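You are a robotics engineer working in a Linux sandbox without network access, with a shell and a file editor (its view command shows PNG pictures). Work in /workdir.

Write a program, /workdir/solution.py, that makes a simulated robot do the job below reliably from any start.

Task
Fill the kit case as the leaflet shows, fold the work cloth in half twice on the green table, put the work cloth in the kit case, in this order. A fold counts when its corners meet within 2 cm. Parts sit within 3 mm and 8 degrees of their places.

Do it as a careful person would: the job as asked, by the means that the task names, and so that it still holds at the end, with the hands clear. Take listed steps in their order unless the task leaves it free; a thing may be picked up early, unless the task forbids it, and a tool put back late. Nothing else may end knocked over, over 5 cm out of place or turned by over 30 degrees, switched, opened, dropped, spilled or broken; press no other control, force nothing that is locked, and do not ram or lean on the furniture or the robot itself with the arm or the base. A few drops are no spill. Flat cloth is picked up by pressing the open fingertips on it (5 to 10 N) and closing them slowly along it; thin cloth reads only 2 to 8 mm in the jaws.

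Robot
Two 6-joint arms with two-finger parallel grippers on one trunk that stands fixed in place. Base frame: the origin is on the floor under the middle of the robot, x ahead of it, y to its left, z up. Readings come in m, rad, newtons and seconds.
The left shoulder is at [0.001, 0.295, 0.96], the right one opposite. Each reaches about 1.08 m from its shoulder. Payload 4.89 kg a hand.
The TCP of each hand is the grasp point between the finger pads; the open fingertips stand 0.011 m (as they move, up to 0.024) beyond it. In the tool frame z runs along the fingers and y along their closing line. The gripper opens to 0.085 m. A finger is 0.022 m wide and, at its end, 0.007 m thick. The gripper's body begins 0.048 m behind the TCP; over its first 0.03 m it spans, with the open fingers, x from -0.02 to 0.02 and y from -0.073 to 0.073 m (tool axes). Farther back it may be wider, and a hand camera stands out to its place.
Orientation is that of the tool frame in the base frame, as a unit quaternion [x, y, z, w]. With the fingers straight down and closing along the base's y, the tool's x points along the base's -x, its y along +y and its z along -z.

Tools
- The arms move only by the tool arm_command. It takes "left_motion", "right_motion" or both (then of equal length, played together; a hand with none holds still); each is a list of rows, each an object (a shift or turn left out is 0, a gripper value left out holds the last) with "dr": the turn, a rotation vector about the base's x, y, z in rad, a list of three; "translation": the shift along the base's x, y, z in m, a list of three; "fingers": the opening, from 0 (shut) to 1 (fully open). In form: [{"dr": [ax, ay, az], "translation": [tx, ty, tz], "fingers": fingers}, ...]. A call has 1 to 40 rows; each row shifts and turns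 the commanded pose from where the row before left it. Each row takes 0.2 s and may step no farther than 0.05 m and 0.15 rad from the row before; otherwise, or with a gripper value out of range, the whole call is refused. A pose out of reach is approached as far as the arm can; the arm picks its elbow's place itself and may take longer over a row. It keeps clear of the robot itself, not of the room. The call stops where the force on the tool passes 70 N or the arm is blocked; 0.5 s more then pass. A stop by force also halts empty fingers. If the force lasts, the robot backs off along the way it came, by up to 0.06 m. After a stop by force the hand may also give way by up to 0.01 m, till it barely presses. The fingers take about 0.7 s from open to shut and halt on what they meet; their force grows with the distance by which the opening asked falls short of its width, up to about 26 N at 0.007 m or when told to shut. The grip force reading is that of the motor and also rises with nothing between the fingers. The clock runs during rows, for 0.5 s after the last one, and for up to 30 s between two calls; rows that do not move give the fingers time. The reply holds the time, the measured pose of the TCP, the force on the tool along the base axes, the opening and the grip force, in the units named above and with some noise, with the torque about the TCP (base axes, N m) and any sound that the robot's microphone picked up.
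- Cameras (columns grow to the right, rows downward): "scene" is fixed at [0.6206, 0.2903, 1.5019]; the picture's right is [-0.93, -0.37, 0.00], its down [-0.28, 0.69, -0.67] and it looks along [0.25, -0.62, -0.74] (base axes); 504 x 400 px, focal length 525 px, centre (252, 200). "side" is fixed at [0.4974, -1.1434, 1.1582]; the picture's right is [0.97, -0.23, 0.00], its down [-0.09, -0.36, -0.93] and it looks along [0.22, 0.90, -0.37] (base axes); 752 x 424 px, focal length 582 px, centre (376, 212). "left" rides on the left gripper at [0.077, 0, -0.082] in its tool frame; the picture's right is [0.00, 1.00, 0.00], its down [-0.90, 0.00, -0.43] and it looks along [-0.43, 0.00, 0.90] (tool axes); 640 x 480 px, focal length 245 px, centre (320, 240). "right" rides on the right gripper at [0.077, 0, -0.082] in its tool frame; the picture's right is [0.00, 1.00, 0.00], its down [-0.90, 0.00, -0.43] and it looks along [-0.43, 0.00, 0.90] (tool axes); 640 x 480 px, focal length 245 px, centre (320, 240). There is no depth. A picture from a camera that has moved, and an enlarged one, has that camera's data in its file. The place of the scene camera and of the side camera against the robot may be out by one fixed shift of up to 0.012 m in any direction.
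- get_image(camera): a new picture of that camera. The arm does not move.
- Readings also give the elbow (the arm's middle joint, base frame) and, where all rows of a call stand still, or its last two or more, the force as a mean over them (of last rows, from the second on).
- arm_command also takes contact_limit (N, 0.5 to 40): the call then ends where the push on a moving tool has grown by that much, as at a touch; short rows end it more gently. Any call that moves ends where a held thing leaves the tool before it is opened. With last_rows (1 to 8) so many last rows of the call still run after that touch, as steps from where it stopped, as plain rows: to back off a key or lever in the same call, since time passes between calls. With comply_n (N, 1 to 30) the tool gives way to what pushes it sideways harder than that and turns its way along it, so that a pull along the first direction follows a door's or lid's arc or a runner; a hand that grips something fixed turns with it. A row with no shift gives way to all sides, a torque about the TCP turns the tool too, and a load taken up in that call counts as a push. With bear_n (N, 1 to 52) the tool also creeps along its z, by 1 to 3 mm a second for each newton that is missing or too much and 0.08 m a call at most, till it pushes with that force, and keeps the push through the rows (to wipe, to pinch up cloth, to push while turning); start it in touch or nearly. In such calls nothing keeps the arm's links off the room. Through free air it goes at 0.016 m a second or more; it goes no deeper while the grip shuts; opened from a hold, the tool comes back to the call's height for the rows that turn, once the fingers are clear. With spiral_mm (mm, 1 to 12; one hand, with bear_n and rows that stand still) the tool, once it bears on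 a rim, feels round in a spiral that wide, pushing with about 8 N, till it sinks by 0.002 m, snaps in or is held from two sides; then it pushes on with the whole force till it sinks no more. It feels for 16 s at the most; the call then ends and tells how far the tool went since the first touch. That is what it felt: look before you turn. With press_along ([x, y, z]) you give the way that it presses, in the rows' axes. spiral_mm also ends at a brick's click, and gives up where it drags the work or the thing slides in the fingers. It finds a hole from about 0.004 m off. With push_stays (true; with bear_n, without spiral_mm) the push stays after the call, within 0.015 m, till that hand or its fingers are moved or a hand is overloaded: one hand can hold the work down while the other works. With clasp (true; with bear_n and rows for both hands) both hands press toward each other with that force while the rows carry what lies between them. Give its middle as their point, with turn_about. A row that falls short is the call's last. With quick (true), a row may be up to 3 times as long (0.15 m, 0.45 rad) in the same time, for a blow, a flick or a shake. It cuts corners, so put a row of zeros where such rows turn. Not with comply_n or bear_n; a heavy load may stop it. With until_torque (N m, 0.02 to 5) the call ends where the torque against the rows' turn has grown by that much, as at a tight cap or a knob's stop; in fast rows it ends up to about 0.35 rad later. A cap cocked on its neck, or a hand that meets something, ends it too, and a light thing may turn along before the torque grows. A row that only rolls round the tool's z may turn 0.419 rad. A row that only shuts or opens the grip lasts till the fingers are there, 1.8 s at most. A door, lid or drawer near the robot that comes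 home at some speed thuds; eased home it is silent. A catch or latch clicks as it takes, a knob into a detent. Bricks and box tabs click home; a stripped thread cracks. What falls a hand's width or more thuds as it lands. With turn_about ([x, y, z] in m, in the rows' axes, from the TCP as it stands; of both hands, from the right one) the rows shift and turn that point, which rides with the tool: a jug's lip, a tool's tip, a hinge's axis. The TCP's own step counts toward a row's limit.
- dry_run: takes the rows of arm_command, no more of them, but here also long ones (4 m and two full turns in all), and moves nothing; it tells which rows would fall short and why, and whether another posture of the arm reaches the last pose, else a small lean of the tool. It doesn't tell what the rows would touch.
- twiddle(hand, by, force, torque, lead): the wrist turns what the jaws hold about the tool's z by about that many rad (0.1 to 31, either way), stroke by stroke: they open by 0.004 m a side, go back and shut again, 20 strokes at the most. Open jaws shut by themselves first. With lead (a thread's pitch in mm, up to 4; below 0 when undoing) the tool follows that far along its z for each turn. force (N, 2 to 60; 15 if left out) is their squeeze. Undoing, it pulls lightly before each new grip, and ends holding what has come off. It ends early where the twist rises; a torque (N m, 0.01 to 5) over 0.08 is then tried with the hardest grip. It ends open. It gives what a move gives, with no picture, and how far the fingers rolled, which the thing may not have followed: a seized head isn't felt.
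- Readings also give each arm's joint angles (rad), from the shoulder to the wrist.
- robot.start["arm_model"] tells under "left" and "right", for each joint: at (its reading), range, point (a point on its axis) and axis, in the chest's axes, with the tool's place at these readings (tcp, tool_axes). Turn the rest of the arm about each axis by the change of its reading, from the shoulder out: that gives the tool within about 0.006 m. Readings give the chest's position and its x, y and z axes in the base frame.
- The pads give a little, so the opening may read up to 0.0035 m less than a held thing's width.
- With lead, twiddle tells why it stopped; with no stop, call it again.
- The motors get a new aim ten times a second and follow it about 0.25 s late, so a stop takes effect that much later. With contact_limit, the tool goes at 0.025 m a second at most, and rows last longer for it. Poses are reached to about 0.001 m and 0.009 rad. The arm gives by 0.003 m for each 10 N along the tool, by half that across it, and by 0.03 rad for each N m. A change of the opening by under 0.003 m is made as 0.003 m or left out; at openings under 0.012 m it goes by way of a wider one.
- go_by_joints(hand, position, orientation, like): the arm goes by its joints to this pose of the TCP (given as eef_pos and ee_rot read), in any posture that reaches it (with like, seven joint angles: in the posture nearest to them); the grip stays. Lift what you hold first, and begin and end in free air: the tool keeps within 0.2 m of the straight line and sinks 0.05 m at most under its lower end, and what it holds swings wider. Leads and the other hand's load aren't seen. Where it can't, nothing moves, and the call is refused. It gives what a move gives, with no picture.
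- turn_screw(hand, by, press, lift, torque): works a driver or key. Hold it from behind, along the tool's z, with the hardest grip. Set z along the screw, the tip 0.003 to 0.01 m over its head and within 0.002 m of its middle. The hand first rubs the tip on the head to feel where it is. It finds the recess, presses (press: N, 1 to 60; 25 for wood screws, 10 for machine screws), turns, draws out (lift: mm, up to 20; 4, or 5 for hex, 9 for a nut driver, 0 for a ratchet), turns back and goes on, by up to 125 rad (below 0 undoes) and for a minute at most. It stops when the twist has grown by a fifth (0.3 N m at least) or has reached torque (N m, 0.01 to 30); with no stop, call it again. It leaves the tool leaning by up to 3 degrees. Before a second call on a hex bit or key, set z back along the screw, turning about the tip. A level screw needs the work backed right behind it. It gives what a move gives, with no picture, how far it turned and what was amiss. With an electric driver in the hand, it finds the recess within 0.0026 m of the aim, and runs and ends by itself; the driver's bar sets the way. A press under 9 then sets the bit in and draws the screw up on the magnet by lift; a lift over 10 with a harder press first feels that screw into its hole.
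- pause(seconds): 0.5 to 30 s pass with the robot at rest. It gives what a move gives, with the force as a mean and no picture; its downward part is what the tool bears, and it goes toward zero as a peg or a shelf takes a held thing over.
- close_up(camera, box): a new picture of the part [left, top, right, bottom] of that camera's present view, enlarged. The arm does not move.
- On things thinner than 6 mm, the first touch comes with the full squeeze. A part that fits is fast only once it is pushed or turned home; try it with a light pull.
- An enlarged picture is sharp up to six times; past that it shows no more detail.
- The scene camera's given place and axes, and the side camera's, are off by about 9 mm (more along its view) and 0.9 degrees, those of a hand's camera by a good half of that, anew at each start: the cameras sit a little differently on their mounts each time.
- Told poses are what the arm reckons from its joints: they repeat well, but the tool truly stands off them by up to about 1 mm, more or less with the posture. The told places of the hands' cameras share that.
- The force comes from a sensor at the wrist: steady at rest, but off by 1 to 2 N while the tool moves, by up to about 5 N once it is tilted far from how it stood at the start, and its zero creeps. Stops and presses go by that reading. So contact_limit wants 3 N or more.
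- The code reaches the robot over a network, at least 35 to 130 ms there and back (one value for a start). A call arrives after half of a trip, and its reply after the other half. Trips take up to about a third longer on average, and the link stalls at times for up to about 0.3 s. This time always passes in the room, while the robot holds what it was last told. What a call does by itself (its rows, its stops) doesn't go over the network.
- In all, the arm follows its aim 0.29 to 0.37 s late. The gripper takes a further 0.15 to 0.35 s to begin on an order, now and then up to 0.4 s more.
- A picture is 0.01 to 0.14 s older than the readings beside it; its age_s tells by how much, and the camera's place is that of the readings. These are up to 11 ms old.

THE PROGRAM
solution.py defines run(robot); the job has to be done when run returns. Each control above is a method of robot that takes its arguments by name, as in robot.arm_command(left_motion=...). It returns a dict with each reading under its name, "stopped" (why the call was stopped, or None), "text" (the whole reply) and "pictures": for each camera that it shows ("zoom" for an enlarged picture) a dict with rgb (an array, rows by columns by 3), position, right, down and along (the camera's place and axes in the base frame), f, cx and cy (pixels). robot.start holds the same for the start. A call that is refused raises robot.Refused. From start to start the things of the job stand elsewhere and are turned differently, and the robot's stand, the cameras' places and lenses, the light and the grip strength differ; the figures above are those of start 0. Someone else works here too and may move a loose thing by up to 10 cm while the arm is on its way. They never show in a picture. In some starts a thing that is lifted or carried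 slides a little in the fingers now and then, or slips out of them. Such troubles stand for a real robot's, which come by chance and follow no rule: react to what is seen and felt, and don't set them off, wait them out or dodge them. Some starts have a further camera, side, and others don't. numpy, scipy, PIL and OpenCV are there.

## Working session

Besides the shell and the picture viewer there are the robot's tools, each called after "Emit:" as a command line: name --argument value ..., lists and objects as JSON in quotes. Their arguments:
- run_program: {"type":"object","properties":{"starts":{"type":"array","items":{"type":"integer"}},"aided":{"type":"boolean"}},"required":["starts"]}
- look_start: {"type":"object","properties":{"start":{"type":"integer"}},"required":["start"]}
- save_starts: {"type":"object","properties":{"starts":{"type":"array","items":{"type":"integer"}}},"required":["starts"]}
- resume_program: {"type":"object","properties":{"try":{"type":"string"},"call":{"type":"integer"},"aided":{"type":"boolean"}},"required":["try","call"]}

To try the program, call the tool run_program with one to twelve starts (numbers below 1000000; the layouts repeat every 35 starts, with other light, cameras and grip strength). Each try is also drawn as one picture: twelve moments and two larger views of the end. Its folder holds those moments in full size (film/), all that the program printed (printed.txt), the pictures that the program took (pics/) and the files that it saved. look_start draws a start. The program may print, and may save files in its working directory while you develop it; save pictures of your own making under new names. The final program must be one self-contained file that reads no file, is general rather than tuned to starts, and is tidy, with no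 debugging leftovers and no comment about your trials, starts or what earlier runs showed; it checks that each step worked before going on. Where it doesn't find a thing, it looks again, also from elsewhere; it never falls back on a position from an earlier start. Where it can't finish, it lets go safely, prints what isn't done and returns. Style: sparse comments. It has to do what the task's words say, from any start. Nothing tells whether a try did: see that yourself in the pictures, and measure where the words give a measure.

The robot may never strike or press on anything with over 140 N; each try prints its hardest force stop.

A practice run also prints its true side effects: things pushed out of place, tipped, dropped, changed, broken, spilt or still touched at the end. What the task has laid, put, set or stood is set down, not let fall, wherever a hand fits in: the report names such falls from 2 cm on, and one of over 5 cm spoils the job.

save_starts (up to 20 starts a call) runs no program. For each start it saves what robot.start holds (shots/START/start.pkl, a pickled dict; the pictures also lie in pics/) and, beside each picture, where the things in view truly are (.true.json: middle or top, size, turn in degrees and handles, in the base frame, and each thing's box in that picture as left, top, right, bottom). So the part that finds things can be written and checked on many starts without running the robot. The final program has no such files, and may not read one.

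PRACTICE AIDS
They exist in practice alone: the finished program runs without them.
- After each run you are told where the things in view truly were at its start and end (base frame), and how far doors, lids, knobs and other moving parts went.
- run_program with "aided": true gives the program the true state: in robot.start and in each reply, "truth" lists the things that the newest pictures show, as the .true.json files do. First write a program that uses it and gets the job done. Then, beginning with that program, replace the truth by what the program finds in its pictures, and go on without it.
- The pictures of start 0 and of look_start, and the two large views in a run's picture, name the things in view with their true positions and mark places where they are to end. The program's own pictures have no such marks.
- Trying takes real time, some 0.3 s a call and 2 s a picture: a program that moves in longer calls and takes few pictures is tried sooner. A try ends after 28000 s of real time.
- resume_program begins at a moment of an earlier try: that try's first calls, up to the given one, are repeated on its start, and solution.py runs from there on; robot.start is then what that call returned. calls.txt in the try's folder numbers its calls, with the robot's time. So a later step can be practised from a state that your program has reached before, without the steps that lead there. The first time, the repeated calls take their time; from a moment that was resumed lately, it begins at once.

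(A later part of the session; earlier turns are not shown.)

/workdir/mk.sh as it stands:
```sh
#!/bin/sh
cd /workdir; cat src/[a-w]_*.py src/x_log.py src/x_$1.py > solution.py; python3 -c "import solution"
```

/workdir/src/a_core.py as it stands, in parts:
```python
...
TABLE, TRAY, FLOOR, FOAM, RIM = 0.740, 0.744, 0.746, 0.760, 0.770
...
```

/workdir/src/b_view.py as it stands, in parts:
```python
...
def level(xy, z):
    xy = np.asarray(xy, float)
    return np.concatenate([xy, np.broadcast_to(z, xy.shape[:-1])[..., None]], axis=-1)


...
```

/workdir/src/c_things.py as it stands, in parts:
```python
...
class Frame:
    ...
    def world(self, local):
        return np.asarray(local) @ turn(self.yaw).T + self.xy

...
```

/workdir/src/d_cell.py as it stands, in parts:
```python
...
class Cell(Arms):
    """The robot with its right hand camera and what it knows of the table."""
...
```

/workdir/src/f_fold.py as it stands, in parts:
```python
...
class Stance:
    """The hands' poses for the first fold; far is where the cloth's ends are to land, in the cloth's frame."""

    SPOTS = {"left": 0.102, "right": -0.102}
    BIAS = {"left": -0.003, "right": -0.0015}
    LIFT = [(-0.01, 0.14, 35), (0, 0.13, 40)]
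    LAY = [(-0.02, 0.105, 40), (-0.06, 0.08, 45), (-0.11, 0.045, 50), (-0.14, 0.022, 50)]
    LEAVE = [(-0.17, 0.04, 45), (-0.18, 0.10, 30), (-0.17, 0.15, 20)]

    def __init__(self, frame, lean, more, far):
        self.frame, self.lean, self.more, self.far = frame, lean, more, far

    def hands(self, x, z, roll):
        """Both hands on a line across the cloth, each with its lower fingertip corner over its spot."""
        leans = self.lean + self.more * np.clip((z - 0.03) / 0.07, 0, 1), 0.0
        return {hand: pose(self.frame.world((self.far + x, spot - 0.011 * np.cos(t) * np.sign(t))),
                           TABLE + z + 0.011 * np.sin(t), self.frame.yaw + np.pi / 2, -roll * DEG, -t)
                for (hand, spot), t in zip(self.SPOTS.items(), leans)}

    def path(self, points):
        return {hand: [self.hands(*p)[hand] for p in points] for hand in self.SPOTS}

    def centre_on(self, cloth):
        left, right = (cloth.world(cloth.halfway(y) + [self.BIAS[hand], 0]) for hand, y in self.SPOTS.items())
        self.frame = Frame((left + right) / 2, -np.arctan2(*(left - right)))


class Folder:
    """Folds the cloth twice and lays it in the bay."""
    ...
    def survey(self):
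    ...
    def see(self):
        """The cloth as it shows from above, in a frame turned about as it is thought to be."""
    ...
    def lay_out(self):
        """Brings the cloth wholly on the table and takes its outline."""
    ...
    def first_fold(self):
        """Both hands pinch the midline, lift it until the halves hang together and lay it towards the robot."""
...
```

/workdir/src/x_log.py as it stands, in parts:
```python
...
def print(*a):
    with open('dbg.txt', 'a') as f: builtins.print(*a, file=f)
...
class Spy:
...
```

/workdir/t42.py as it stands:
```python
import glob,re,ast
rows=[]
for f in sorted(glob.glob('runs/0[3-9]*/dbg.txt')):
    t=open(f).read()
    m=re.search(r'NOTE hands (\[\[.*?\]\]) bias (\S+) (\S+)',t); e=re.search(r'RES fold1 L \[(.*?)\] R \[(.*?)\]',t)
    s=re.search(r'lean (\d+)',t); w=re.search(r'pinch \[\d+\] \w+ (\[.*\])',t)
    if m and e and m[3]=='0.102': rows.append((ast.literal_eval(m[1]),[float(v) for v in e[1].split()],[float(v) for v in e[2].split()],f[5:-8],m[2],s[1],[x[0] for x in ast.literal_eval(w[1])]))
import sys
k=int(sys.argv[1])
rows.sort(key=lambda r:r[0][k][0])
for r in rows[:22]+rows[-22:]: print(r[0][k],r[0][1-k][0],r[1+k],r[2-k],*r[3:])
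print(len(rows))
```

```bash
cd /workdir && cat > src/x_f4.py <<'EOF'
def run(robot):
    global SPY
    SPY = Spy(robot); cell = Cell(SPY); SPY.cell = cell
    rng = np.random.default_rng()
    Stance.BIAS = {'left': rng.uniform(0.006, 0.014), 'right': rng.uniform(0.002, 0.010)}
    try:
        cell.survey()
        for p in cell.parts: p.seated = True; p.pos = level(cell.case.world(p.pocket), FLOOR)
        f = Folder(cell); f.survey(); f.lay_out(); f.first_fold(); f.see()
    except Trouble as e:
        print('TROUBLE', e); builtins.print('TROUBLE', e)
EOF
./mk.sh f4; sed -i 's/for r in rows\[:22\]+rows\[-22:\]/for r in [r for r in rows if r[3]>=sys.argv[2]]/' t42.py
```

```text
(no output)
```

Emit:
run_program --starts '[218,215,210,70,207,205,62,223,221,69,204,225]' --aided true

```text
start 218: the program ran to its end; ended at 100 s after 54 calls; force stops 0; side effects: none; picture: runs/065_start218/film.png
truly, at the start (base frame, m): kit case middle [0.783, -0.14, 0.755], turned -90.0 degrees; amber bead tube middle [0.79, 0.02, 0.772], turned -88.0 degrees; rose kit spool middle [0.726, 0.018, 0.766], turned -88.0 degrees; mint kit spool middle [0.787, 0.086, 0.766], turned -88.0 degrees; blue bead tube middle [0.723, 0.084, 0.772], turned -88.0 degrees; clasp tin middle [0.654, 0.016, 0.759], turned -88.0 degrees; needle case middle [0.848, 0.023, 0.77], turned -88.0 degrees; glue stick middle [0.845, 0.089, 0.775], turned -88.0 degrees; wax block middle [0.651, 0.083, 0.76], turned 2.0 degrees; work cloth middle [0.836, -0.446, 0.741], its own corners [[0.689, -0.324, 0.741], [0.713, -0.584, 0.741], [0.975, -0.562, 0.741], [0.951, -0.303, 0.741]], 100% lying open; green table top [0.9, 0.005, 0.74], turned -90.0 degrees; kit case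 top [0.847, -0.141, 0.746], turned -90.0 degrees; teal t-shirt middle [0.758, 0.367, 0.762], its own corners (two of the hem, then the upper outer ends) [[0.706, 0.36, 0.745], [0.725, 0.368, 0.742], [0.795, 0.309, 0.741], [0.673, 0.445, 0.741]], the middle of its top edge [0.805, 0.411, 0.742], 23% lying open; goods tray middle [0.742, 0.051, 0.746], turned -88.0 degrees; calculator middle [0.45, -0.73, 0.81], turned 174.0 degrees
truly, at the end (base frame, m): kit case middle [0.783, -0.14, 0.755], turned -90.0 degrees; amber bead tube middle [0.79, 0.02, 0.772], turned -88.0 degrees; rose kit spool middle [0.726, 0.018, 0.766], turned -88.0 degrees; mint kit spool middle [0.787, 0.086, 0.766], turned -88.0 degrees; blue bead tube middle [0.723, 0.084, 0.772], turned -88.0 degrees; clasp tin middle [0.654, 0.016, 0.759], turned -88.0 degrees; needle case middle [0.848, 0.023, 0.77], turned -88.0 degrees; glue stick middle [0.845, 0.089, 0.775], turned -88.0 degrees; wax block middle [0.651, 0.083, 0.76], turned 2.0 degrees; work cloth middle [0.673, -0.425, 0.742], its own corners [[0.734, -0.284, 0.741], [0.746, -0.544, 0.741], [0.72, -0.561, 0.741], [0.737, -0.301, 0.742]], 54% lying open; green table top [0.9, 0.005, 0.74], turned -90.0 degrees; kit case top [0.847, -0.141, 0.746], turned -90.0 degrees; teal t-shirt middle [0.758, 0.367, 0.762], its own corners (two of the hem, then the upper outer ends) [[0.706, 0.36, 0.745], [0.725, 0.368, 0.742], [0.795, 0.309, 0.741], [0.673, 0.445, 0.741]], the middle of its top edge [0.805, 0.411, 0.742], 23% lying open

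start 215: the program ran to its end; ended at 67 s after 42 calls; force stops 0; side effects: none; picture: runs/065_start215/film.png
truly, at the start (base frame, m): kit case middle [0.75, -0.206, 0.755], turned -95.0 degrees; amber bead tube middle [0.787, -0.031, 0.772], turned -91.0 degrees; rose kit spool middle [0.723, -0.03, 0.766], turned -91.0 degrees; mint kit spool middle [0.788, 0.035, 0.766], turned -91.0 degrees; blue bead tube middle [0.724, 0.036, 0.772], turned -91.0 degrees; clasp tin middle [0.651, -0.028, 0.759], turned -91.0 degrees; needle case middle [0.845, -0.032, 0.77], turned -91.0 degrees; glue stick middle [0.846, 0.034, 0.775], turned -91.0 degrees; wax block middle [0.652, 0.039, 0.76], turned -1.0 degrees; work cloth middle [0.825, -0.493, 0.741], its own corners [[0.712, -0.339, 0.741], [0.671, -0.596, 0.741], [0.93, -0.641, 0.741], [0.971, -0.384, 0.741]], 100% lying open; green table top [0.9, -0.045, 0.74], turned -90.0 degrees; kit case top [0.814, -0.211, 0.746], turned -95.0 degrees; goods tray middle [0.742, 0.003, 0.746], turned -91.0 degrees; calculator middle [0.45, -0.78, 0.81], turned 174.0 degrees
truly, at the end (base frame, m): kit case middle [0.75, -0.206, 0.755], turned -95.0 degrees; amber bead tube middle [0.787, -0.031, 0.772], turned -91.0 degrees; rose kit spool middle [0.723, -0.03, 0.766], turned -91.0 degrees; mint kit spool middle [0.788, 0.035, 0.766], turned -91.0 degrees; blue bead tube middle [0.724, 0.036, 0.772], turned -91.0 degrees; clasp tin middle [0.651, -0.028, 0.759], turned -91.0 degrees; needle case middle [0.845, -0.032, 0.77], turned -91.0 degrees; glue stick middle [0.846, 0.034, 0.775], turned -91.0 degrees; wax block middle [0.652, 0.039, 0.76], turned -1.0 degrees; work cloth middle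 [0.685, -0.446, 0.741], its own corners [[0.559, -0.302, 0.741], [0.543, -0.561, 0.731], [0.803, -0.583, 0.741], [0.821, -0.324, 0.741]], 100% lying open; green table top [0.9, -0.045, 0.74], turned -90.0 degrees; kit case top [0.814, -0.211, 0.746], turned -95.0 degrees; calculator middle [0.45, -0.78, 0.81], turned 174.0 degrees; goods tray middle [0.742, 0.003, 0.746], turned -91.0 degrees; rubber stamp middle [0.48, -0.9, 0.839], turned -172.0 degrees
TROUBLE the left arm did not reach [ 0.652 -0.302  0.946]

start 210: the program ran to its end; ended at 108 s after 54 calls; force stops 0; side effects: none; picture: runs/065_start210/film.png
truly, at the start (base frame, m): kit case middle [0.79, -0.303, 0.755], turned -85.0 degrees; amber bead tube middle [0.814, -0.135, 0.772], turned -90.0 degrees; rose kit spool middle [0.75, -0.135, 0.766], turned -90.0 degrees; mint kit spool middle [0.815, -0.069, 0.766], turned -90.0 degrees; blue bead tube middle [0.751, -0.069, 0.772], turned -90.0 degrees; clasp tin middle [0.678, -0.133, 0.759], turned -90.0 degrees; needle case middle [0.872, -0.135, 0.77], turned -90.0 degrees; glue stick middle [0.873, -0.069, 0.775], turned -90.0 degrees; wax block middle [0.679, -0.066, 0.76], turned 0.0 degrees; work cloth middle [0.831, -0.6, 0.741], its own corners [[0.685, -0.477, 0.741], [0.706, -0.736, 0.741], [0.968, -0.719, 0.741], [0.947, -0.46, 0.741]], 100% lying open; green table top [0.9, -0.145, 0.74], turned -90.0 degrees; kit case top [0.854, -0.297, 0.746], turned -85.0 degrees; teal t-shirt middle [0.757, 0.217, 0.762], its own corners (two of the hem, then the upper outer ends) [[0.706, 0.21, 0.745], [0.725, 0.219, 0.742], [0.795, 0.16, 0.741], [0.673, 0.295, 0.741]], the middle of its top edge [0.805, 0.261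, 0.742], 23% lying open; goods tray middle [0.769, -0.102, 0.746], turned -90.0 degrees
truly, at the end (base frame, m): kit case middle [0.79, -0.303, 0.755], turned -85.0 degrees; amber bead tube middle [0.814, -0.135, 0.772], turned -90.0 degrees; rose kit spool middle [0.75, -0.135, 0.766], turned -90.0 degrees; mint kit spool middle [0.815, -0.069, 0.766], turned -90.0 degrees; blue bead tube middle [0.751, -0.069, 0.772], turned -90.0 degrees; clasp tin middle [0.678, -0.133, 0.759], turned -90.0 degrees; needle case middle [0.872, -0.135, 0.77], turned -90.0 degrees; glue stick middle [0.873, -0.069, 0.775], turned -90.0 degrees; wax block middle [0.679, -0.066, 0.76], turned 0.0 degrees; work cloth middle [0.633, -0.561, 0.744], its own corners [[0.699, -0.42, 0.741], [0.659, -0.67, 0.741], [0.687, -0.687, 0.755], [0.671, -0.429, 0.743]], 51% lying open; green table top [0.9, -0.145, 0.74], turned -90.0 degrees; kit case top [0.854, -0.297, 0.746], turned -85.0 degrees; teal t-shirt middle [0.757, 0.217, 0.762], its own corners (two of the hem, then the upper outer ends) [[0.706, 0.21, 0.745], [0.725, 0.219, 0.742], [0.795, 0.16, 0.741], [0.673, 0.295, 0.741]], the middle of its top edge [0.805, 0.261, 0.742], 23% lying open

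start 70: the program ran to its end; ended at 95 s after 60 calls; force stops 0; side effects: none; picture: runs/065_start70/film.png
truly, at the start (base frame, m): kit case middle [0.79, -0.303, 0.755], turned -85.0 degrees; amber bead tube middle [0.814, -0.135, 0.772], turned -90.0 degrees; rose kit spool middle [0.75, -0.135, 0.766], turned -90.0 degrees; mint kit spool middle [0.815, -0.069, 0.766], turned -90.0 degrees; blue bead tube middle [0.751, -0.069, 0.772], turned -90.0 degrees; clasp tin middle [0.678, -0.133, 0.759], turned -90.0 degrees; needle case middle [0.872, -0.135, 0.77], turned -90.0 degrees; glue stick middle [0.873, -0.069, 0.775], turned -90.0 degrees; wax block middle [0.679, -0.066, 0.76], turned 0.0 degrees; work cloth middle [0.831, -0.6, 0.741], its own corners [[0.685, -0.477, 0.741], [0.706, -0.736, 0.741], [0.968, -0.719, 0.741], [0.947, -0.46, 0.741]], 100% lying open; green table top [0.9, -0.145, 0.74], turned -90.0 degrees; kit case top [0.854, -0.297, 0.746], turned -85.0 degrees; goods tray middle [0.769, -0.102, 0.746], turned -90.0 degrees; teal t-shirt middle [0.757, 0.217, 0.762], its own corners (two of the hem, then the upper outer ends) [[0.706, 0.21, 0.745], [0.725, 0.219, 0.742], [0.795, 0.16, 0.741], [0.673, 0.295, 0.741]], the middle of its top edge [0.805, 0.261, 0.742], 23% lying open
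truly, at the end (base frame, m): kit case middle [0.79, -0.303, 0.755], turned -85.0 degrees; amber bead tube middle [0.814, -0.135, 0.772], turned -90.0 degrees; rose kit spool middle [0.75, -0.135, 0.766], turned -90.0 degrees; mint kit spool middle [0.815, -0.069, 0.766], turned -90.0 degrees; blue bead tube middle [0.751, -0.069, 0.772], turned -90.0 degrees; clasp tin middle [0.678, -0.133, 0.759], turned -90.0 degrees; needle case middle [0.872, -0.135, 0.77], turned -90.0 degrees; glue stick middle [0.873, -0.069, 0.775], turned -90.0 degrees; wax block middle [0.679, -0.066, 0.76], turned 0.0 degrees; work cloth middle [0.637, -0.564, 0.743], its own corners [[0.689, -0.418, 0.741], [0.727, -0.676, 0.741], [0.7, -0.688, 0.741], [0.67, -0.431, 0.743]], 54% lying open; green table top [0.9, -0.145, 0.74], turned -90.0 degrees; kit case top [0.854, -0.297, 0.746], turned -85.0 degrees; teal t-shirt middle [0.757, 0.217, 0.762], its own corners (two of the hem, then the upper outer ends) [[0.706, 0.21, 0.745], [0.725, 0.219, 0.742], [0.795, 0.16, 0.741], [0.673, 0.295, 0.741]], the middle of its top edge [0.805, 0.261, 0.742], 23% lying open

start 207: the program ran to its end; ended at 92 s after 54 calls; force stops 0; side effects: none; picture: runs/065_start207/film.png
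truly, at the start (base frame, m): kit case middle [0.785, -0.151, 0.755], turned -93.0 degrees; amber bead tube middle [0.799, 0.02, 0.772], turned -90.0 degrees; rose kit spool middle [0.735, 0.02, 0.766], turned -90.0 degrees; mint kit spool middle [0.799, 0.086, 0.766], turned -90.0 degrees; blue bead tube middle [0.735, 0.086, 0.772], turned -90.0 degrees; clasp tin middle [0.663, 0.022, 0.759], turned -90.0 degrees; needle case middle [0.857, 0.02, 0.77], turned -90.0 degrees; glue stick middle [0.857, 0.086, 0.775], turned -90.0 degrees; wax block middle [0.663, 0.089, 0.76], turned 0.0 degrees; work cloth middle [0.793, -0.432, 0.741], its own corners [[0.634, -0.325, 0.741], [0.683, -0.581, 0.741], [0.942, -0.535, 0.741], [0.893, -0.28, 0.741]], 100% lying open; green table top [0.9, 0.005, 0.74], turned -90.0 degrees; kit case top [0.848, -0.155, 0.746], turned -93.0 degrees; goods tray middle [0.753, 0.053, 0.746], turned -90.0 degrees; teal t-shirt middle [0.757, 0.367, 0.762], its own corners (two of the hem, then the upper outer ends) [[0.706, 0.36, 0.745], [0.725, 0.369, 0.742], [0.795, 0.31, 0.741], [0.673, 0.445, 0.741]], the middle of its top edge [0.805, 0.411, 0.742], 23% lying open
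truly, at the end (base frame, m): kit case middle [0.785, -0.151, 0.755], turned -93.0 degrees; amber bead tube middle [0.799, 0.02, 0.772], turned -90.0 degrees; rose kit spool middle [0.735, 0.02, 0.766], turned -90.0 degrees; mint kit spool middle [0.799, 0.086, 0.766], turned -90.0 degrees; blue bead tube middle [0.735, 0.086, 0.772], turned -90.0 degrees; clasp tin middle [0.663, 0.022, 0.759], turned -90.0 degrees; needle case middle [0.857, 0.02, 0.77], turned -90.0 degrees; glue stick middle [0.857, 0.086, 0.775], turned -90.0 degrees; wax block middle [0.663, 0.089, 0.76], turned 0.0 degrees; work cloth middle [0.685, -0.424, 0.742], its own corners [[0.77, -0.296, 0.741], [0.758, -0.552, 0.741], [0.731, -0.552, 0.743], [0.732, -0.293, 0.743]], 56% lying open; green table top [0.9, 0.005, 0.74], turned -90.0 degrees; kit case top [0.848, -0.155, 0.746], turned -93.0 degrees; calculator middle [0.45, -0.73, 0.81], turned 174.0 degrees; teal t-shirt middle [0.757, 0.367, 0.762], its own corners (two of the hem, then the upper outer ends) [[0.706, 0.36, 0.745], [0.725, 0.369, 0.742], [0.795, 0.31, 0.741], [0.673, 0.445, 0.741]], the middle of its top edge [0.805, 0.411, 0.742], 23% lying open

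start 205: the program ran to its end; ended at 96 s after 54 calls; force stops 0; side effects: none; picture: runs/065_start205/film.png
truly, at the start (base frame, m): kit case middle [0.777, -0.261, 0.755], turned -92.0 degrees; amber bead tube middle [0.833, -0.086, 0.772], turned -90.0 degrees; rose kit spool middle [0.769, -0.086, 0.766], turned -90.0 degrees; mint kit spool middle [0.834, -0.02, 0.766], turned -90.0 degrees; blue bead tube middle [0.77, -0.02, 0.772], turned -90.0 degrees; clasp tin middle [0.697, -0.085, 0.759], turned -90.0 degrees; needle case middle [0.891, -0.086, 0.77], turned -90.0 degrees; glue stick middle [0.892, -0.02, 0.775], turned -90.0 degrees; wax block middle [0.698, -0.018, 0.76], turned 0.0 degrees; work cloth middle [0.813, -0.521, 0.741], its own corners [[0.694, -0.372, 0.741], [0.664, -0.63, 0.741], [0.925, -0.664, 0.741], [0.955, -0.406, 0.741]], 100% lying open; green table top [0.9, -0.095, 0.74], turned -90.0 degrees; kit case top [0.841, -0.263, 0.746], turned -92.0 degrees; teal t-shirt middle [0.757, 0.267, 0.762], its own corners (two of the hem, then the upper outer ends) [[0.706, 0.26, 0.745], [0.725, 0.268, 0.742], [0.795, 0.209, 0.741], [0.673, 0.345, 0.741]], the middle of its top edge [0.805, 0.311, 0.742], 23% lying open; goods tray middle [0.788, -0.053, 0.746], turned -90.0 degrees; calculator middle [0.45, -0.83, 0.81], turned 174.0 degrees
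truly, at the end (base frame, m): kit case middle [0.777, -0.261, 0.755], turned -92.0 degrees; amber bead tube middle [0.833, -0.086, 0.772], turned -90.0 degrees; rose kit spool middle [0.769, -0.086, 0.766], turned -90.0 degrees; mint kit spool middle [0.834, -0.02, 0.766], turned -90.0 degrees; blue bead tube middle [0.77, -0.02, 0.772], turned -90.0 degrees; clasp tin middle [0.697, -0.085, 0.759], turned -90.0 degrees; needle case middle [0.891, -0.086, 0.77], turned -90.0 degrees; glue stick middle [0.892, -0.02, 0.775], turned -90.0 degrees; wax block middle [0.698, -0.018, 0.76], turned 0.0 degrees; work cloth middle [0.624, -0.517, 0.743], its own corners [[0.693, -0.384, 0.741], [0.68, -0.644, 0.742], [0.677, -0.651, 0.742], [0.691, -0.392, 0.743]], 52% lying open; green table top [0.9, -0.095, 0.74], turned -90.0 degrees; kit case top [0.841, -0.263, 0.746], turned -92.0 degrees; teal t-shirt middle [0.757, 0.267, 0.762], its own corners (two of the hem, then the upper outer ends) [[0.706, 0.26, 0.745], [0.725, 0.268, 0.742], [0.795, 0.209, 0.741], [0.673, 0.345, 0.741]], the middle of its top edge [0.805, 0.311, 0.742], 23% lying open; calculator middle [0.45, -0.83, 0.81], turned 174.0 degrees

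start 62: the program ran to its end; ended at 89 s after 54 calls; force stops 0; side effects: none; picture: runs/065_start62/film.png
truly, at the start (base frame, m): kit case middle [0.773, -0.192, 0.755], turned -88.0 degrees; amber bead tube middle [0.801, -0.033, 0.772], turned -90.0 degrees; rose kit spool middle [0.737, -0.033, 0.766], turned -90.0 degrees; mint kit spool middle [0.801, 0.033, 0.766], turned -90.0 degrees; blue bead tube middle [0.737, 0.033, 0.772], turned -90.0 degrees; clasp tin middle [0.665, -0.032, 0.759], turned -90.0 degrees; needle case middle [0.859, -0.033, 0.77], turned -90.0 degrees; glue stick middle [0.859, 0.033, 0.775], turned -90.0 degrees; wax block middle [0.665, 0.035, 0.76], turned 0.0 degrees; work cloth middle [0.792, -0.481, 0.741], its own corners [[0.689, -0.32, 0.741], [0.633, -0.574, 0.741], [0.888, -0.634, 0.741], [0.945, -0.38, 0.741]], 100% lying open; green table top [0.9, -0.045, 0.74], turned -90.0 degrees; kit case top [0.836, -0.189, 0.746], turned -88.0 degrees; goods tray middle [0.755, 0.0, 0.746], turned -90.0 degrees; calculator middle [0.45, -0.78, 0.81], turned 174.0 degrees; teal t-shirt middle [0.757, 0.317, 0.762], its own corners (two of the hem, then the upper outer ends) [[0.706, 0.31, 0.745], [0.725, 0.319, 0.742], [0.795, 0.26, 0.741], [0.673, 0.395, 0.741]], the middle of its top edge [0.805, 0.361, 0.742], 23% lying open
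truly, at the end (base frame, m): kit case middle [0.773, -0.192, 0.755], turned -88.0 degrees; amber bead tube middle [0.801, -0.033, 0.772], turned -90.0 degrees; rose kit spool middle [0.737, -0.033, 0.766], turned -90.0 degrees; mint kit spool middle [0.801, 0.033, 0.766], turned -90.0 degrees; blue bead tube middle [0.737, 0.033, 0.772], turned -90.0 degrees; clasp tin middle [0.665, -0.032, 0.759], turned -90.0 degrees; needle case middle [0.859, -0.033, 0.77], turned -90.0 degrees; glue stick middle [0.859, 0.033, 0.775], turned -90.0 degrees; wax block middle [0.665, 0.035, 0.76], turned 0.0 degrees; work cloth middle [0.677, -0.452, 0.743], its own corners [[0.745, -0.319, 0.741], [0.74, -0.58, 0.741], [0.74, -0.577, 0.743], [0.725, -0.318, 0.742]], 52% lying open; green table top [0.9, -0.045, 0.74], turned -90.0 degrees; kit case top [0.836, -0.189, 0.746], turned -88.0 degrees; teal t-shirt middle [0.757, 0.317, 0.762], its own corners (two of the hem, then the upper outer ends) [[0.706, 0.31, 0.745], [0.725, 0.319, 0.742], [0.795, 0.26, 0.741], [0.673, 0.395, 0.741]], the middle of its top edge [0.805, 0.361, 0.742], 23% lying open

start 223: the program ran to its end; ended at 98 s after 54 calls; force stops 0; side effects: none; picture: runs/065_start223/film.png
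truly, at the start (base frame, m): kit case middle [0.747, -0.139, 0.755], turned -91.0 degrees; amber bead tube middle [0.801, 0.017, 0.772], turned -90.0 degrees; rose kit spool middle [0.737, 0.017, 0.766], turned -90.0 degrees; mint kit spool middle [0.801, 0.083, 0.766], turned -90.0 degrees; blue bead tube middle [0.737, 0.083, 0.772], turned -90.0 degrees; clasp tin middle [0.665, 0.018, 0.759], turned -90.0 degrees; needle case middle [0.859, 0.017, 0.77], turned -90.0 degrees; glue stick middle [0.859, 0.083, 0.775], turned -90.0 degrees; wax block middle [0.665, 0.085, 0.76], turned 0.0 degrees; work cloth middle [0.831, -0.413, 0.741], its own corners [[0.707, -0.268, 0.741], [0.686, -0.528, 0.741], [0.948, -0.552, 0.741], [0.968, -0.292, 0.741]], 100% lying open; green table top [0.9, 0.005, 0.74], turned -90.0 degrees; kit case top [0.811, -0.14, 0.746], turned -91.0 degrees; goods tray middle [0.755, 0.05, 0.746], turned -90.0 degrees; teal t-shirt middle [0.758, 0.367, 0.762], its own corners (two of the hem, then the upper outer ends) [[0.706, 0.36, 0.745], [0.725, 0.368, 0.742], [0.795, 0.309, 0.741], [0.673, 0.445, 0.741]], the middle of its top edge [0.805, 0.411, 0.742], 23% lying open; calculator middle [0.45, -0.73, 0.81], turned 174.0 degrees
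truly, at the end (base frame, m): kit case middle [0.747, -0.139, 0.755], turned -91.0 degrees; amber bead tube middle [0.801, 0.017, 0.772], turned -90.0 degrees; rose kit spool middle [0.737, 0.017, 0.766], turned -90.0 degrees; mint kit spool middle [0.801, 0.083, 0.766], turned -90.0 degrees; blue bead tube middle [0.737, 0.083, 0.772], turned -90.0 degrees; clasp tin middle [0.665, 0.018, 0.759], turned -90.0 degrees; needle case middle [0.859, 0.017, 0.77], turned -90.0 degrees; glue stick middle [0.859, 0.083, 0.775], turned -90.0 degrees; wax block middle [0.665, 0.085, 0.76], turned 0.0 degrees; work cloth middle [0.671, -0.424, 0.743], its own corners [[0.736, -0.285, 0.741], [0.745, -0.546, 0.742], [0.719, -0.556, 0.741], [0.728, -0.296, 0.743]], 53% lying open; green table top [0.9, 0.005, 0.74], turned -90.0 degrees; kit case top [0.811, -0.14, 0.746], turned -91.0 degrees; calculator middle [0.45, -0.73, 0.81], turned 174.0 degrees; teal t-shirt middle [0.758, 0.367, 0.762], its own corners (two of the hem, then the upper outer ends) [[0.706, 0.36, 0.745], [0.725, 0.368, 0.742], [0.795, 0.309, 0.741], [0.673, 0.445, 0.741]], the middle of its top edge [0.805, 0.411, 0.742], 23% lying open

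start 221: the program ran to its end; ended at 97 s after 54 calls; force stops 0; side effects: none; picture: runs/065_start221/film.png
truly, at the start (base frame, m): kit case middle [0.778, -0.158, 0.755], turned -89.0 degrees; amber bead tube middle [0.806, 0.018, 0.772], turned -94.0 degrees; rose kit spool middle [0.742, 0.022, 0.766], turned -94.0 degrees; mint kit spool middle [0.81, 0.084, 0.766], turned -94.0 degrees; blue bead tube middle [0.747, 0.088, 0.772], turned -94.0 degrees; clasp tin middle [0.671, 0.027, 0.759], turned -94.0 degrees; needle case middle [0.864, 0.014, 0.77], turned -94.0 degrees; glue stick middle [0.868, 0.08, 0.775], turned -94.0 degrees; wax block middle [0.675, 0.094, 0.76], turned -4.0 degrees; work cloth middle [0.795, -0.442, 0.741], its own corners [[0.672, -0.296, 0.741], [0.649, -0.555, 0.741], [0.911, -0.582, 0.741], [0.933, -0.323, 0.741]], 100% lying open; green table top [0.9, 0.005, 0.74], turned -90.0 degrees; kit case top [0.842, -0.157, 0.746], turned -89.0 degrees; calculator middle [0.45, -0.73, 0.81], turned 174.0 degrees
truly, at the end (base frame, m): kit case middle [0.778, -0.158, 0.755], turned -89.0 degrees; amber bead tube middle [0.806, 0.018, 0.772], turned -94.0 degrees; rose kit spool middle [0.742, 0.022, 0.766], turned -94.0 degrees; mint kit spool middle [0.81, 0.084, 0.766], turned -94.0 degrees; blue bead tube middle [0.747, 0.088, 0.772], turned -94.0 degrees; clasp tin middle [0.671, 0.027, 0.759], turned -94.0 degrees; needle case middle [0.864, 0.014, 0.77], turned -94.0 degrees; glue stick middle [0.868, 0.08, 0.775], turned -94.0 degrees; wax block middle [0.675, 0.094, 0.76], turned -4.0 degrees; work cloth middle [0.677, -0.429, 0.743], its own corners [[0.733, -0.285, 0.741], [0.759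, -0.544, 0.741], [0.733, -0.559, 0.741], [0.729, -0.301, 0.743]], 53% lying open; green table top [0.9, 0.005, 0.74], turned -90.0 degrees; kit case top [0.842, -0.157, 0.746], turned -89.0 degrees; teal t-shirt middle [0.758, 0.367, 0.762], its own corners (two of the hem, then the upper outer ends) [[0.706, 0.36, 0.745], [0.725, 0.368, 0.742], [0.795, 0.309, 0.741], [0.673, 0.445, 0.741]], the middle of its top edge [0.805, 0.411, 0.742], 23% lying open

start 69: the program ran to its end; ended at 92 s after 54 calls; force stops 0; side effects: none; picture: runs/065_start69/film.png
truly, at the start (base frame, m): kit case middle [0.808, -0.263, 0.755], turned -94.0 degrees; amber bead tube middle [0.867, -0.084, 0.772], turned -90.0 degrees; rose kit spool middle [0.803, -0.083, 0.766], turned -90.0 degrees; mint kit spool middle [0.868, -0.018, 0.766], turned -90.0 degrees; blue bead tube middle [0.804, -0.017, 0.772], turned -90.0 degrees; clasp tin middle [0.731, -0.082, 0.759], turned -90.0 degrees; needle case middle [0.925, -0.084, 0.77], turned -90.0 degrees; glue stick middle [0.926, -0.018, 0.775], turned -90.0 degrees; wax block middle [0.732, -0.015, 0.76], turned 0.0 degrees; work cloth middle [0.78, -0.555, 0.741], its own corners [[0.647, -0.418, 0.741], [0.643, -0.679, 0.741], [0.906, -0.686, 0.741], [0.909, -0.426, 0.741]], 100% lying open; green table top [0.95, -0.095, 0.74], turned -90.0 degrees; kit case top [0.872, -0.268, 0.746], turned -94.0 degrees; calculator middle [0.5, -0.83, 0.81], turned 174.0 degrees; goods tray middle [0.822, -0.051, 0.746], turned -90.0 degrees; order card middle [0.32, -0.82, 0.8], turned 176.0 degrees; rubber stamp middle [0.53, -0.95, 0.839], turned -172.0 degrees
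truly, at the end (base frame, m): kit case middle [0.808, -0.263, 0.755], turned -94.0 degrees; amber bead tube middle [0.867, -0.084, 0.772], turned -90.0 degrees; rose kit spool middle [0.803, -0.083, 0.766], turned -90.0 degrees; mint kit spool middle [0.868, -0.018, 0.766], turned -90.0 degrees; blue bead tube middle [0.804, -0.017, 0.772], turned -90.0 degrees; clasp tin middle [0.731, -0.082, 0.759], turned -90.0 degrees; needle case middle [0.925, -0.084, 0.77], turned -90.0 degrees; glue stick middle [0.926, -0.018, 0.775], turned -90.0 degrees; wax block middle [0.732, -0.015, 0.76], turned 0.0 degrees; work cloth middle [0.678, -0.514, 0.743], its own corners [[0.749, -0.376, 0.741], [0.704, -0.616, 0.741], [0.719, -0.65, 0.747], [0.744, -0.393, 0.743]], 54% lying open; green table top [0.95, -0.095, 0.74], turned -90.0 degrees; kit case top [0.872, -0.268, 0.746], turned -94.0 degrees

start 204: the program ran to its end; ended at 97 s after 54 calls; force stops 0; side effects: none; picture: runs/065_start204/film.png
truly, at the start (base frame, m): kit case middle [0.76, -0.301, 0.755], turned -93.0 degrees; amber bead tube middle [0.82, -0.13, 0.772], turned -88.0 degrees; rose kit spool middle [0.756, -0.133, 0.766], turned -88.0 degrees; mint kit spool middle [0.818, -0.064, 0.766], turned -88.0 degrees; blue bead tube middle [0.754, -0.067, 0.772], turned -88.0 degrees; clasp tin middle [0.684, -0.134, 0.759], turned -88.0 degrees; needle case middle [0.878, -0.128, 0.77], turned -88.0 degrees; glue stick middle [0.876, -0.062, 0.775], turned -88.0 degrees; wax block middle [0.682, -0.067, 0.76], turned 2.0 degrees; work cloth middle [0.806, -0.573, 0.741], its own corners [[0.673, -0.436, 0.741], [0.669, -0.697, 0.741], [0.931, -0.705, 0.741],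 [0.936, -0.445, 0.741]], 100% lying open; green table top [0.9, -0.145, 0.74], turned -90.0 degrees; kit case top [0.824, -0.304, 0.746], turned -93.0 degrees; teal t-shirt middle [0.757, 0.217, 0.762], its own corners (two of the hem, then the upper outer ends) [[0.706, 0.21, 0.745], [0.725, 0.219, 0.742], [0.795, 0.16, 0.741], [0.673, 0.295, 0.741]], the middle of its top edge [0.805, 0.261, 0.742], 23% lying open; goods tray middle [0.773, -0.099, 0.746], turned -88.0 degrees
truly, at the end (base frame, m): kit case middle [0.76, -0.301, 0.755], turned -93.0 degrees; amber bead tube middle [0.82, -0.13, 0.772], turned -88.0 degrees; rose kit spool middle [0.756, -0.133, 0.766], turned -88.0 degrees; mint kit spool middle [0.818, -0.064, 0.766], turned -88.0 degrees; blue bead tube middle [0.754, -0.067, 0.772], turned -88.0 degrees; clasp tin middle [0.684, -0.134, 0.759], turned -88.0 degrees; needle case middle [0.878, -0.128, 0.77], turned -88.0 degrees; glue stick middle [0.876, -0.062, 0.775], turned -88.0 degrees; wax block middle [0.682, -0.067, 0.76], turned 2.0 degrees; work cloth middle [0.624, -0.542, 0.743], its own corners [[0.683, -0.4, 0.741], [0.691, -0.661, 0.742], [0.679, -0.677, 0.741], [0.683, -0.417, 0.742]], 53% lying open; green table top [0.9, -0.145, 0.74], turned -90.0 degrees; kit case top [0.824, -0.304, 0.746], turned -93.0 degrees; teal t-shirt middle [0.757, 0.217, 0.762], its own corners (two of the hem, then the upper outer ends) [[0.706, 0.21, 0.745], [0.725, 0.219, 0.742], [0.795, 0.16, 0.741], [0.673, 0.295, 0.741]], the middle of its top edge [0.805, 0.261, 0.742], 23% lying open

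start 225: the program ran to its end; ended at 94 s after 54 calls; force stops 0; side effects: none; picture: runs/065_start225/film.png
truly, at the start (base frame, m): kit case middle [0.775, -0.151, 0.755], turned -95.0 degrees; amber bead tube middle [0.835, 0.022, 0.772], turned -88.0 degrees; rose kit spool middle [0.771, 0.02, 0.766], turned -88.0 degrees; mint kit spool middle [0.833, 0.088, 0.766], turned -88.0 degrees; blue bead tube middle [0.769, 0.086, 0.772], turned -88.0 degrees; clasp tin middle [0.699, 0.019, 0.759], turned -88.0 degrees; needle case middle [0.893, 0.024, 0.77], turned -88.0 degrees; glue stick middle [0.891, 0.09, 0.775], turned -88.0 degrees; wax block middle [0.697, 0.086, 0.76], turned 2.0 degrees; work cloth middle [0.766, -0.431, 0.741], its own corners [[0.633, -0.295, 0.741], [0.629, -0.555, 0.741], [0.892, -0.563, 0.741], [0.896, -0.302, 0.741]], 100% lying open; green table top [0.9, 0.005, 0.74], turned -90.0 degrees; kit case top [0.839, -0.157, 0.746], turned -95.0 degrees; goods tray middle [0.788, 0.054, 0.746], turned -88.0 degrees; calculator middle [0.45, -0.73, 0.81], turned 174.0 degrees; teal t-shirt middle [0.757, 0.367, 0.762], its own corners (two of the hem, then the upper outer ends) [[0.706, 0.36, 0.745], [0.725, 0.369, 0.742], [0.795, 0.31, 0.741], [0.673, 0.445, 0.741]], the middle of its top edge [0.805, 0.411, 0.742], 23% lying open
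truly, at the end (base frame, m): kit case middle [0.833, -0.147, 0.755], turned -95.0 degrees; amber bead tube middle [0.835, 0.022, 0.772], turned -88.0 degrees; rose kit spool middle [0.771, 0.02, 0.766], turned -88.0 degrees; mint kit spool middle [0.833, 0.088, 0.766], turned -88.0 degrees; blue bead tube middle [0.769, 0.086, 0.772], turned -88.0 degrees; clasp tin middle [0.699, 0.019, 0.759], turned -88.0 degrees; needle case middle [0.893, 0.024, 0.77], turned -88.0 degrees; glue stick middle [0.891, 0.09, 0.775], turned -88.0 degrees; wax block middle [0.697, 0.086, 0.76], turned 2.0 degrees; work cloth middle [0.687, -0.421, 0.745], its own corners [[0.696, -0.288, 0.741], [0.706, -0.547, 0.741], [0.73, -0.552, 0.744], [0.741, -0.293, 0.741]], 45% lying open; green table top [0.9, 0.005, 0.74], turned -90.0 degrees; kit case top [0.896, -0.152, 0.746], turned -95.0 degrees; teal t-shirt middle [0.757, 0.367, 0.762], its own corners (two of the hem, then the upper outer ends) [[0.706, 0.36, 0.745], [0.725, 0.369, 0.742], [0.795, 0.31, 0.741], [0.673, 0.445, 0.741]], the middle of its top edge [0.805, 0.411, 0.742], 23% lying open
```

```bash
cd /workdir && python3 t42.py 0 065
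```

```text
[6.8, 91.7] 5.1 [-2.0, -8.0] [-3.0, -7.0] 065_start205 6.3 35 [2.0, 2.0]
[7.2, 91.2] 5.6 [0.0, -17.0] [-12.0, -16.0] 065_start204 6.7 35 [1.2, 2.0]
[7.6, 92.4] 8.1 [-5.0, -17.0] [15.0, -34.0] 065_start69 7.6 35 [1.6, 1.6]
[8.5, 92.6] 10.8 [-20.0, -11.0] [-28.0, -9.0] 065_start70 6.1 45 [1.6, 2.1]
[9.1, 92.3] 7.8 [3.0, -17.0] [-26.0, -17.0] 065_start218 7.8 25 [2.1, 2.1]
[9.4, 91.0] 8.7 [45.0, -5.0] [24.0, -5.0] 065_start225 7.8 25 [2.3, 2.1]
[9.9, 90.1] 4.7 [-20.0, 2.0] [0.0, 3.0] 065_start62 8.8 30 [1.5, 2.0]
[10.0, 89.8] 13.9 [-4.0, -16.0] [-26.0, -15.0] 065_start221 6.0 25 [1.1, 1.9]
[10.6, 89.6] 7.4 [-8.0, -11.0] [-26.0, -10.0] 065_start223 7.6 25 [2.0, 2.0]
[11.6, 91.5] 6.4 [-29.0, -6.0] [26.0, -19.0] 065_start210 12.3 40 [2.2, 2.5]
[15.8, 90.3] 12.2 [-38.0, 3.0] [-27.0, -0.0] 065_start207 13.8 25 [2.0, 2.0]
86
```

```bash
cd /workdir && sed -i 's/BIAS = {"left": -0.003, "right": -0.0015}/BIAS = {"left": 0.002, "right": -0.002}/' src/f_fold.py && cat runs/065_start215/dbg.txt | cut -c1-200; tail -5 runs/065_start215/calls.txt; cat runs/065_start225/dbg.txt | cut -c1-200; cat src/d_cell.py
```

```text
mount [ 1.2 -4.4  4.4] case [ 0.7516 -0.2055] -4.9
   case True [-0.1 -0.5] 0.0
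   see [27] [ 0.822 -0.49 ] -9.8 size [258.3 256.2] area 657 True pred [ 0.2 -0.5] -0.2
   truth pairs [260, 260, 263, 263, 367, 372] [[-134, 130, 1], [-131, -130, 1], [132, -130, 1], [129, 130, 1]]
first_fold [27]
   stance [ 0.682 -0.443] -5 lean 30 0 0.055 edges [ 0.57  -0.647]
   [31] stop: touch [-0.4  0.7  2.2] 
   see [36] [ 0.691 -0.444] -4.6 size [240.8 255.4] area 625 False pred [ 9.  -0.7] 0.2
   truth pairs [260, 260, 261, 263, 365, 372] [[-143, 131, 1], [-138, -129, -9], [123, -130, 1], [120, 130, 1]]
   follow True [ 0.681 -0.443] -4.7
   truth pairs [260, 260, 261, 263, 365, 372] [[-133, 131, 1], [-128, -129, -9], [133, -130, 1], [129, 130, 1]]
   follow True [ 0.682 -0.443] -4.7
   truth pairs [260, 260, 261, 263, 365, 372] [[-134, 131, 1], [-129, -129, -9], [132, -130, 1], [129, 130, 1]]
TROUBLE the left arm did not reach [ 0.652 -0.302  0.946]
38 59.5 s arm_command
39 59.6 s get_image
40 61.7 s arm_command
41 66.3 s arm_command
42 67.3 s arm_command
mount [-0.1 -0.9 -6.4] case [ 0.8321 -0.1476] -4.8
   case True [-0.2 -1.2] -0.01
   see [27] [ 0.761 -0.43 ] -1.7 size [259.1 256.5] area 659 True pred [ 0.  -0.3] -0.2
   truth pairs [260, 261, 263, 263, 368, 373] [[-132, 132, 1], [-129, -128, 1], [134, -129, 1], [131, 132, 1]]
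first_fold [27]
   stance [ 0.711 -0.417] 0 lean 25 0 0.055 edges [ 0.576 -0.598]
   [31] stop: touch [0.  0.5 1.9] 
   see [36] [ 0.712 -0.417] -0.4 size [259.5 256. ] area 658 True pred [0.8 0. ] -0.4
   truth pairs [260, 260, 262, 263, 367, 372] [[-132, 132, 1], [-128, -128, 1], [134, -128, 1], [131, 132, 1]]
   follow True [ 0.712 -0.416] -0.5
   truth pairs [260, 260, 262, 263, 367, 372] [[-133, 131, 1], [-128, -129, 1], [134, -129, 1], [130, 131, 1]]
   follow True [ 0.713 -0.416] -0.5
   truth pairs [260, 260, 262, 263, 367, 372] [[-133, 131, 1], [-129, -129, 1], [133, -129, 1], [130, 131, 1]]
NOTE hands [[9.4, 91.0], [8.7, -103.7]] bias 7.8 0.102
   [44] stop: touch [-0.5  0.   0. ] 
   [45] stop: touch [-0.7 -1.3  2.6] 
   pinch [46] True [(2.3, 6.9, 6.6), (2.1, 8.3, 1.3)]
   see [54] [ 0.682 -0.423] 86.2 size [252.  103.5] area 275 True pred [ 4.2 -7.3] -3.2
   truth pairs [25, 45, 256, 259, 259, 266] [[136, -5, 1], [-122, -32, 1], [-125, -56, 4], [134, -50, 1]]
RES fold1 L [45. -5.] R [24. -5.] mid [0. 1.] size [252. 104.] 275


def finger_solids(width):
    """Pads, links and body of the gripper as convex solids in the tool's frame."""
    gap, tip = width / 2 + 0.001, TIP - tip_rise(width)
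    pad = [(0.011, gap, gap + 0.007, tip), (0.011, gap, gap + 0.007, tip - 0.038)]
    link = [(0.011, gap + 0.006, gap + 0.014, tip - 0.01), (0.016, gap + 0.006, gap + 0.022, tip - 0.037)]
    knuckle = [link[1], (0.021, 0.012, 0.06 + gap / 3, -0.05)]
    body = [(0.024, 0, 0.075, -0.046), (0.038, 0, 0.075, -0.07)]
    return [np.array([(sx * x, sy * y, z) for x, *ys, z in solid for y in ys for sx in (-1, 1)])
            for solid in (pad, link, knuckle, body) for sy in (-1, 1)]


class Cell(Arms):
    """The robot with its right hand camera and what it knows of the table."""

    PARK = pose((0.45, 0.3), 1.05)

    def __init__(self, robot):
        super().__init__(robot)
        self.mount, self.gain = np.zeros(6), 1.0
        self.parts, self.case = kit(), None

    def look(self, point=None, half=0.1):
        """A picture from the resting hand, enlarged to half metres either side of the point."""
        self.rest()
        tcp, rot = self.frame()
        box = None if point is None else self.box(point, half)
        picture = self.shoot(box)
        for _ in range(3):
            if burnt(picture) > 0.15:
                picture = min(picture, self.shoot(box), key=burnt)
        view = View(picture, self.mount, self.gain)
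        view.hidden = view.cover([tcp + rot.apply(solid) for solid in finger_solids(self.width())], 0.0005)
        return view

    def box(self, point, half):
        tcp, rot = self.frame()
        lens = self.robot.start["pictures"]["right"]
        axes = np.array([lens["right"], lens["down"], lens["along"]])
        axes = (rot * Rotation.from_quat(self.robot.start["right_ee_rot"]).inv()).apply(axes)
        d = axes @ (point - tcp - rot.apply(CAMERA)) - self.mount[:3]
        size, scale = np.array(lens["rgb"].shape[1::-1]) / 2, lens["f"] / max(d[2], 0.05)
        reach = size * np.clip(half * scale / size[0], 1 / 6, 1)
        middle = np.clip(size + scale * d[:2], reach, 2 * size - reach)
        return [int(v) for v in np.r_[middle - reach, middle + reach]]

    def shoot(self, box):
        if box:
            return self.robot.close_up(camera="right", box=box)["pictures"]["zoom"]
        return self.robot.get_image(camera="right")["pictures"]["right"]

    def travel(self, goal, height=0.87, **options):
        """Goes up, across at a safe height, and down to the goal."""
        now = self.at()
        height = max(height, min(now[2], goal[2]))
        way = [at_height(p, max(height, p[2])) for p in (now, goal)]
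        way = way[int(now[2] > height - 0.002):] + [goal] * int(goal[2] < height - 0.002)
        return self.move(way, **options)

    def reaching(self, xy, heights, yaw, limit=0.795):
        """The smallest tilt with which the right hand gets to these heights above xy, or None."""
        for tilt in np.arange(0, 31, 3) * DEG:
            if all(stretch("right", pose(xy, z, yaw, 0, tilt)) < limit for z in heights):
                return tilt
        return None

    def survey(self):
        """Finds the case from high up, and calibrates the camera on its pockets."""
        self.move(left=self.PARK, right=pose((0.70, -0.27), 1.05), jaws=JAW)
        for spot in ((0.70, -0.27), (0.72, -0.05), (0.68, -0.45), (0.66, -0.2)):
            self.travel(pose(spot, 1.05))
            self.gain = 1.0
            self.gain = balance(self.look())
            self.case = find_case(self.look(), (0.8, spot[1]), 0.3)
            if self.case and self.calibrate():
                return
        raise Trouble("the kit case was not found")

    def calibrate(self):
        foam, views = self.case.world(Case.FOAM_MIDDLE), []
        for yaw, z, tilt in ((-70, 0.80, 0), (-20, 0.95, 20), (120, 0.88, -15), (110, 0.80, 0), (40, 0.80, 10)):
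            self.move(pose(foam, z, yaw * DEG, 0, tilt * DEG))
            views.append(self.look(level(foam, FOAM), 0.14))
        fitted = fit_mount(views, self.case, self.parts)
        if fitted:
            self.mount, self.case = fitted
        return bool(fitted)

    def check_case(self, view):
        """Finds the case anew in a view that shows most of it."""
        found = find_case(view, self.case.xy, 0.14)
        if not found:
            return False
        guesses = [found] + [Case(self.case.xy, self.case.yaw)] * int(np.linalg.norm(found.xy - self.case.xy) < 0.015)
        share, case = max(((guess.refine(view, self.parts), guess) for guess in guesses), key=lambda t: t[0])
        if share < 0.55:
            return False
        self.case = case
        for part in self.parts:
            if part.seated:
                part.pos, part.rot = level(case.world(part.pocket), FLOOR), about_z(case.yaw)
        return True

    def relocate_case(self):
        for z, aside in ((0.95, 0.0), (1.02, 0.06), (1.02, -0.08), (0.9, 0.0)):
            self.travel(pose(self.case.world((-0.07, aside)), z))
            if self.check_case(self.look(level(self.case.world((-0.04, 0)), FOAM), 0.3)):
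                return
        raise Trouble("the kit case was lost from sight")

    def overlook(self, xy, half, height=0.36):
        """Brings the camera to this height over the table, with xy amid the part of its view that the hand leaves."""
        for tilt in np.arange(0, 41, 4) * DEG:
            goal = pose(xy, TABLE + height, 0, 0, tilt)
            goal[:3] += attitude(goal).apply(UP * TIP - CAMERA) - [height * np.tan(tilt + 10 * DEG), 0, 0]
            if stretch("right", goal) < 0.79:
                break
        self.travel(goal)
        return self.look(level(xy, TABLE), half)
```

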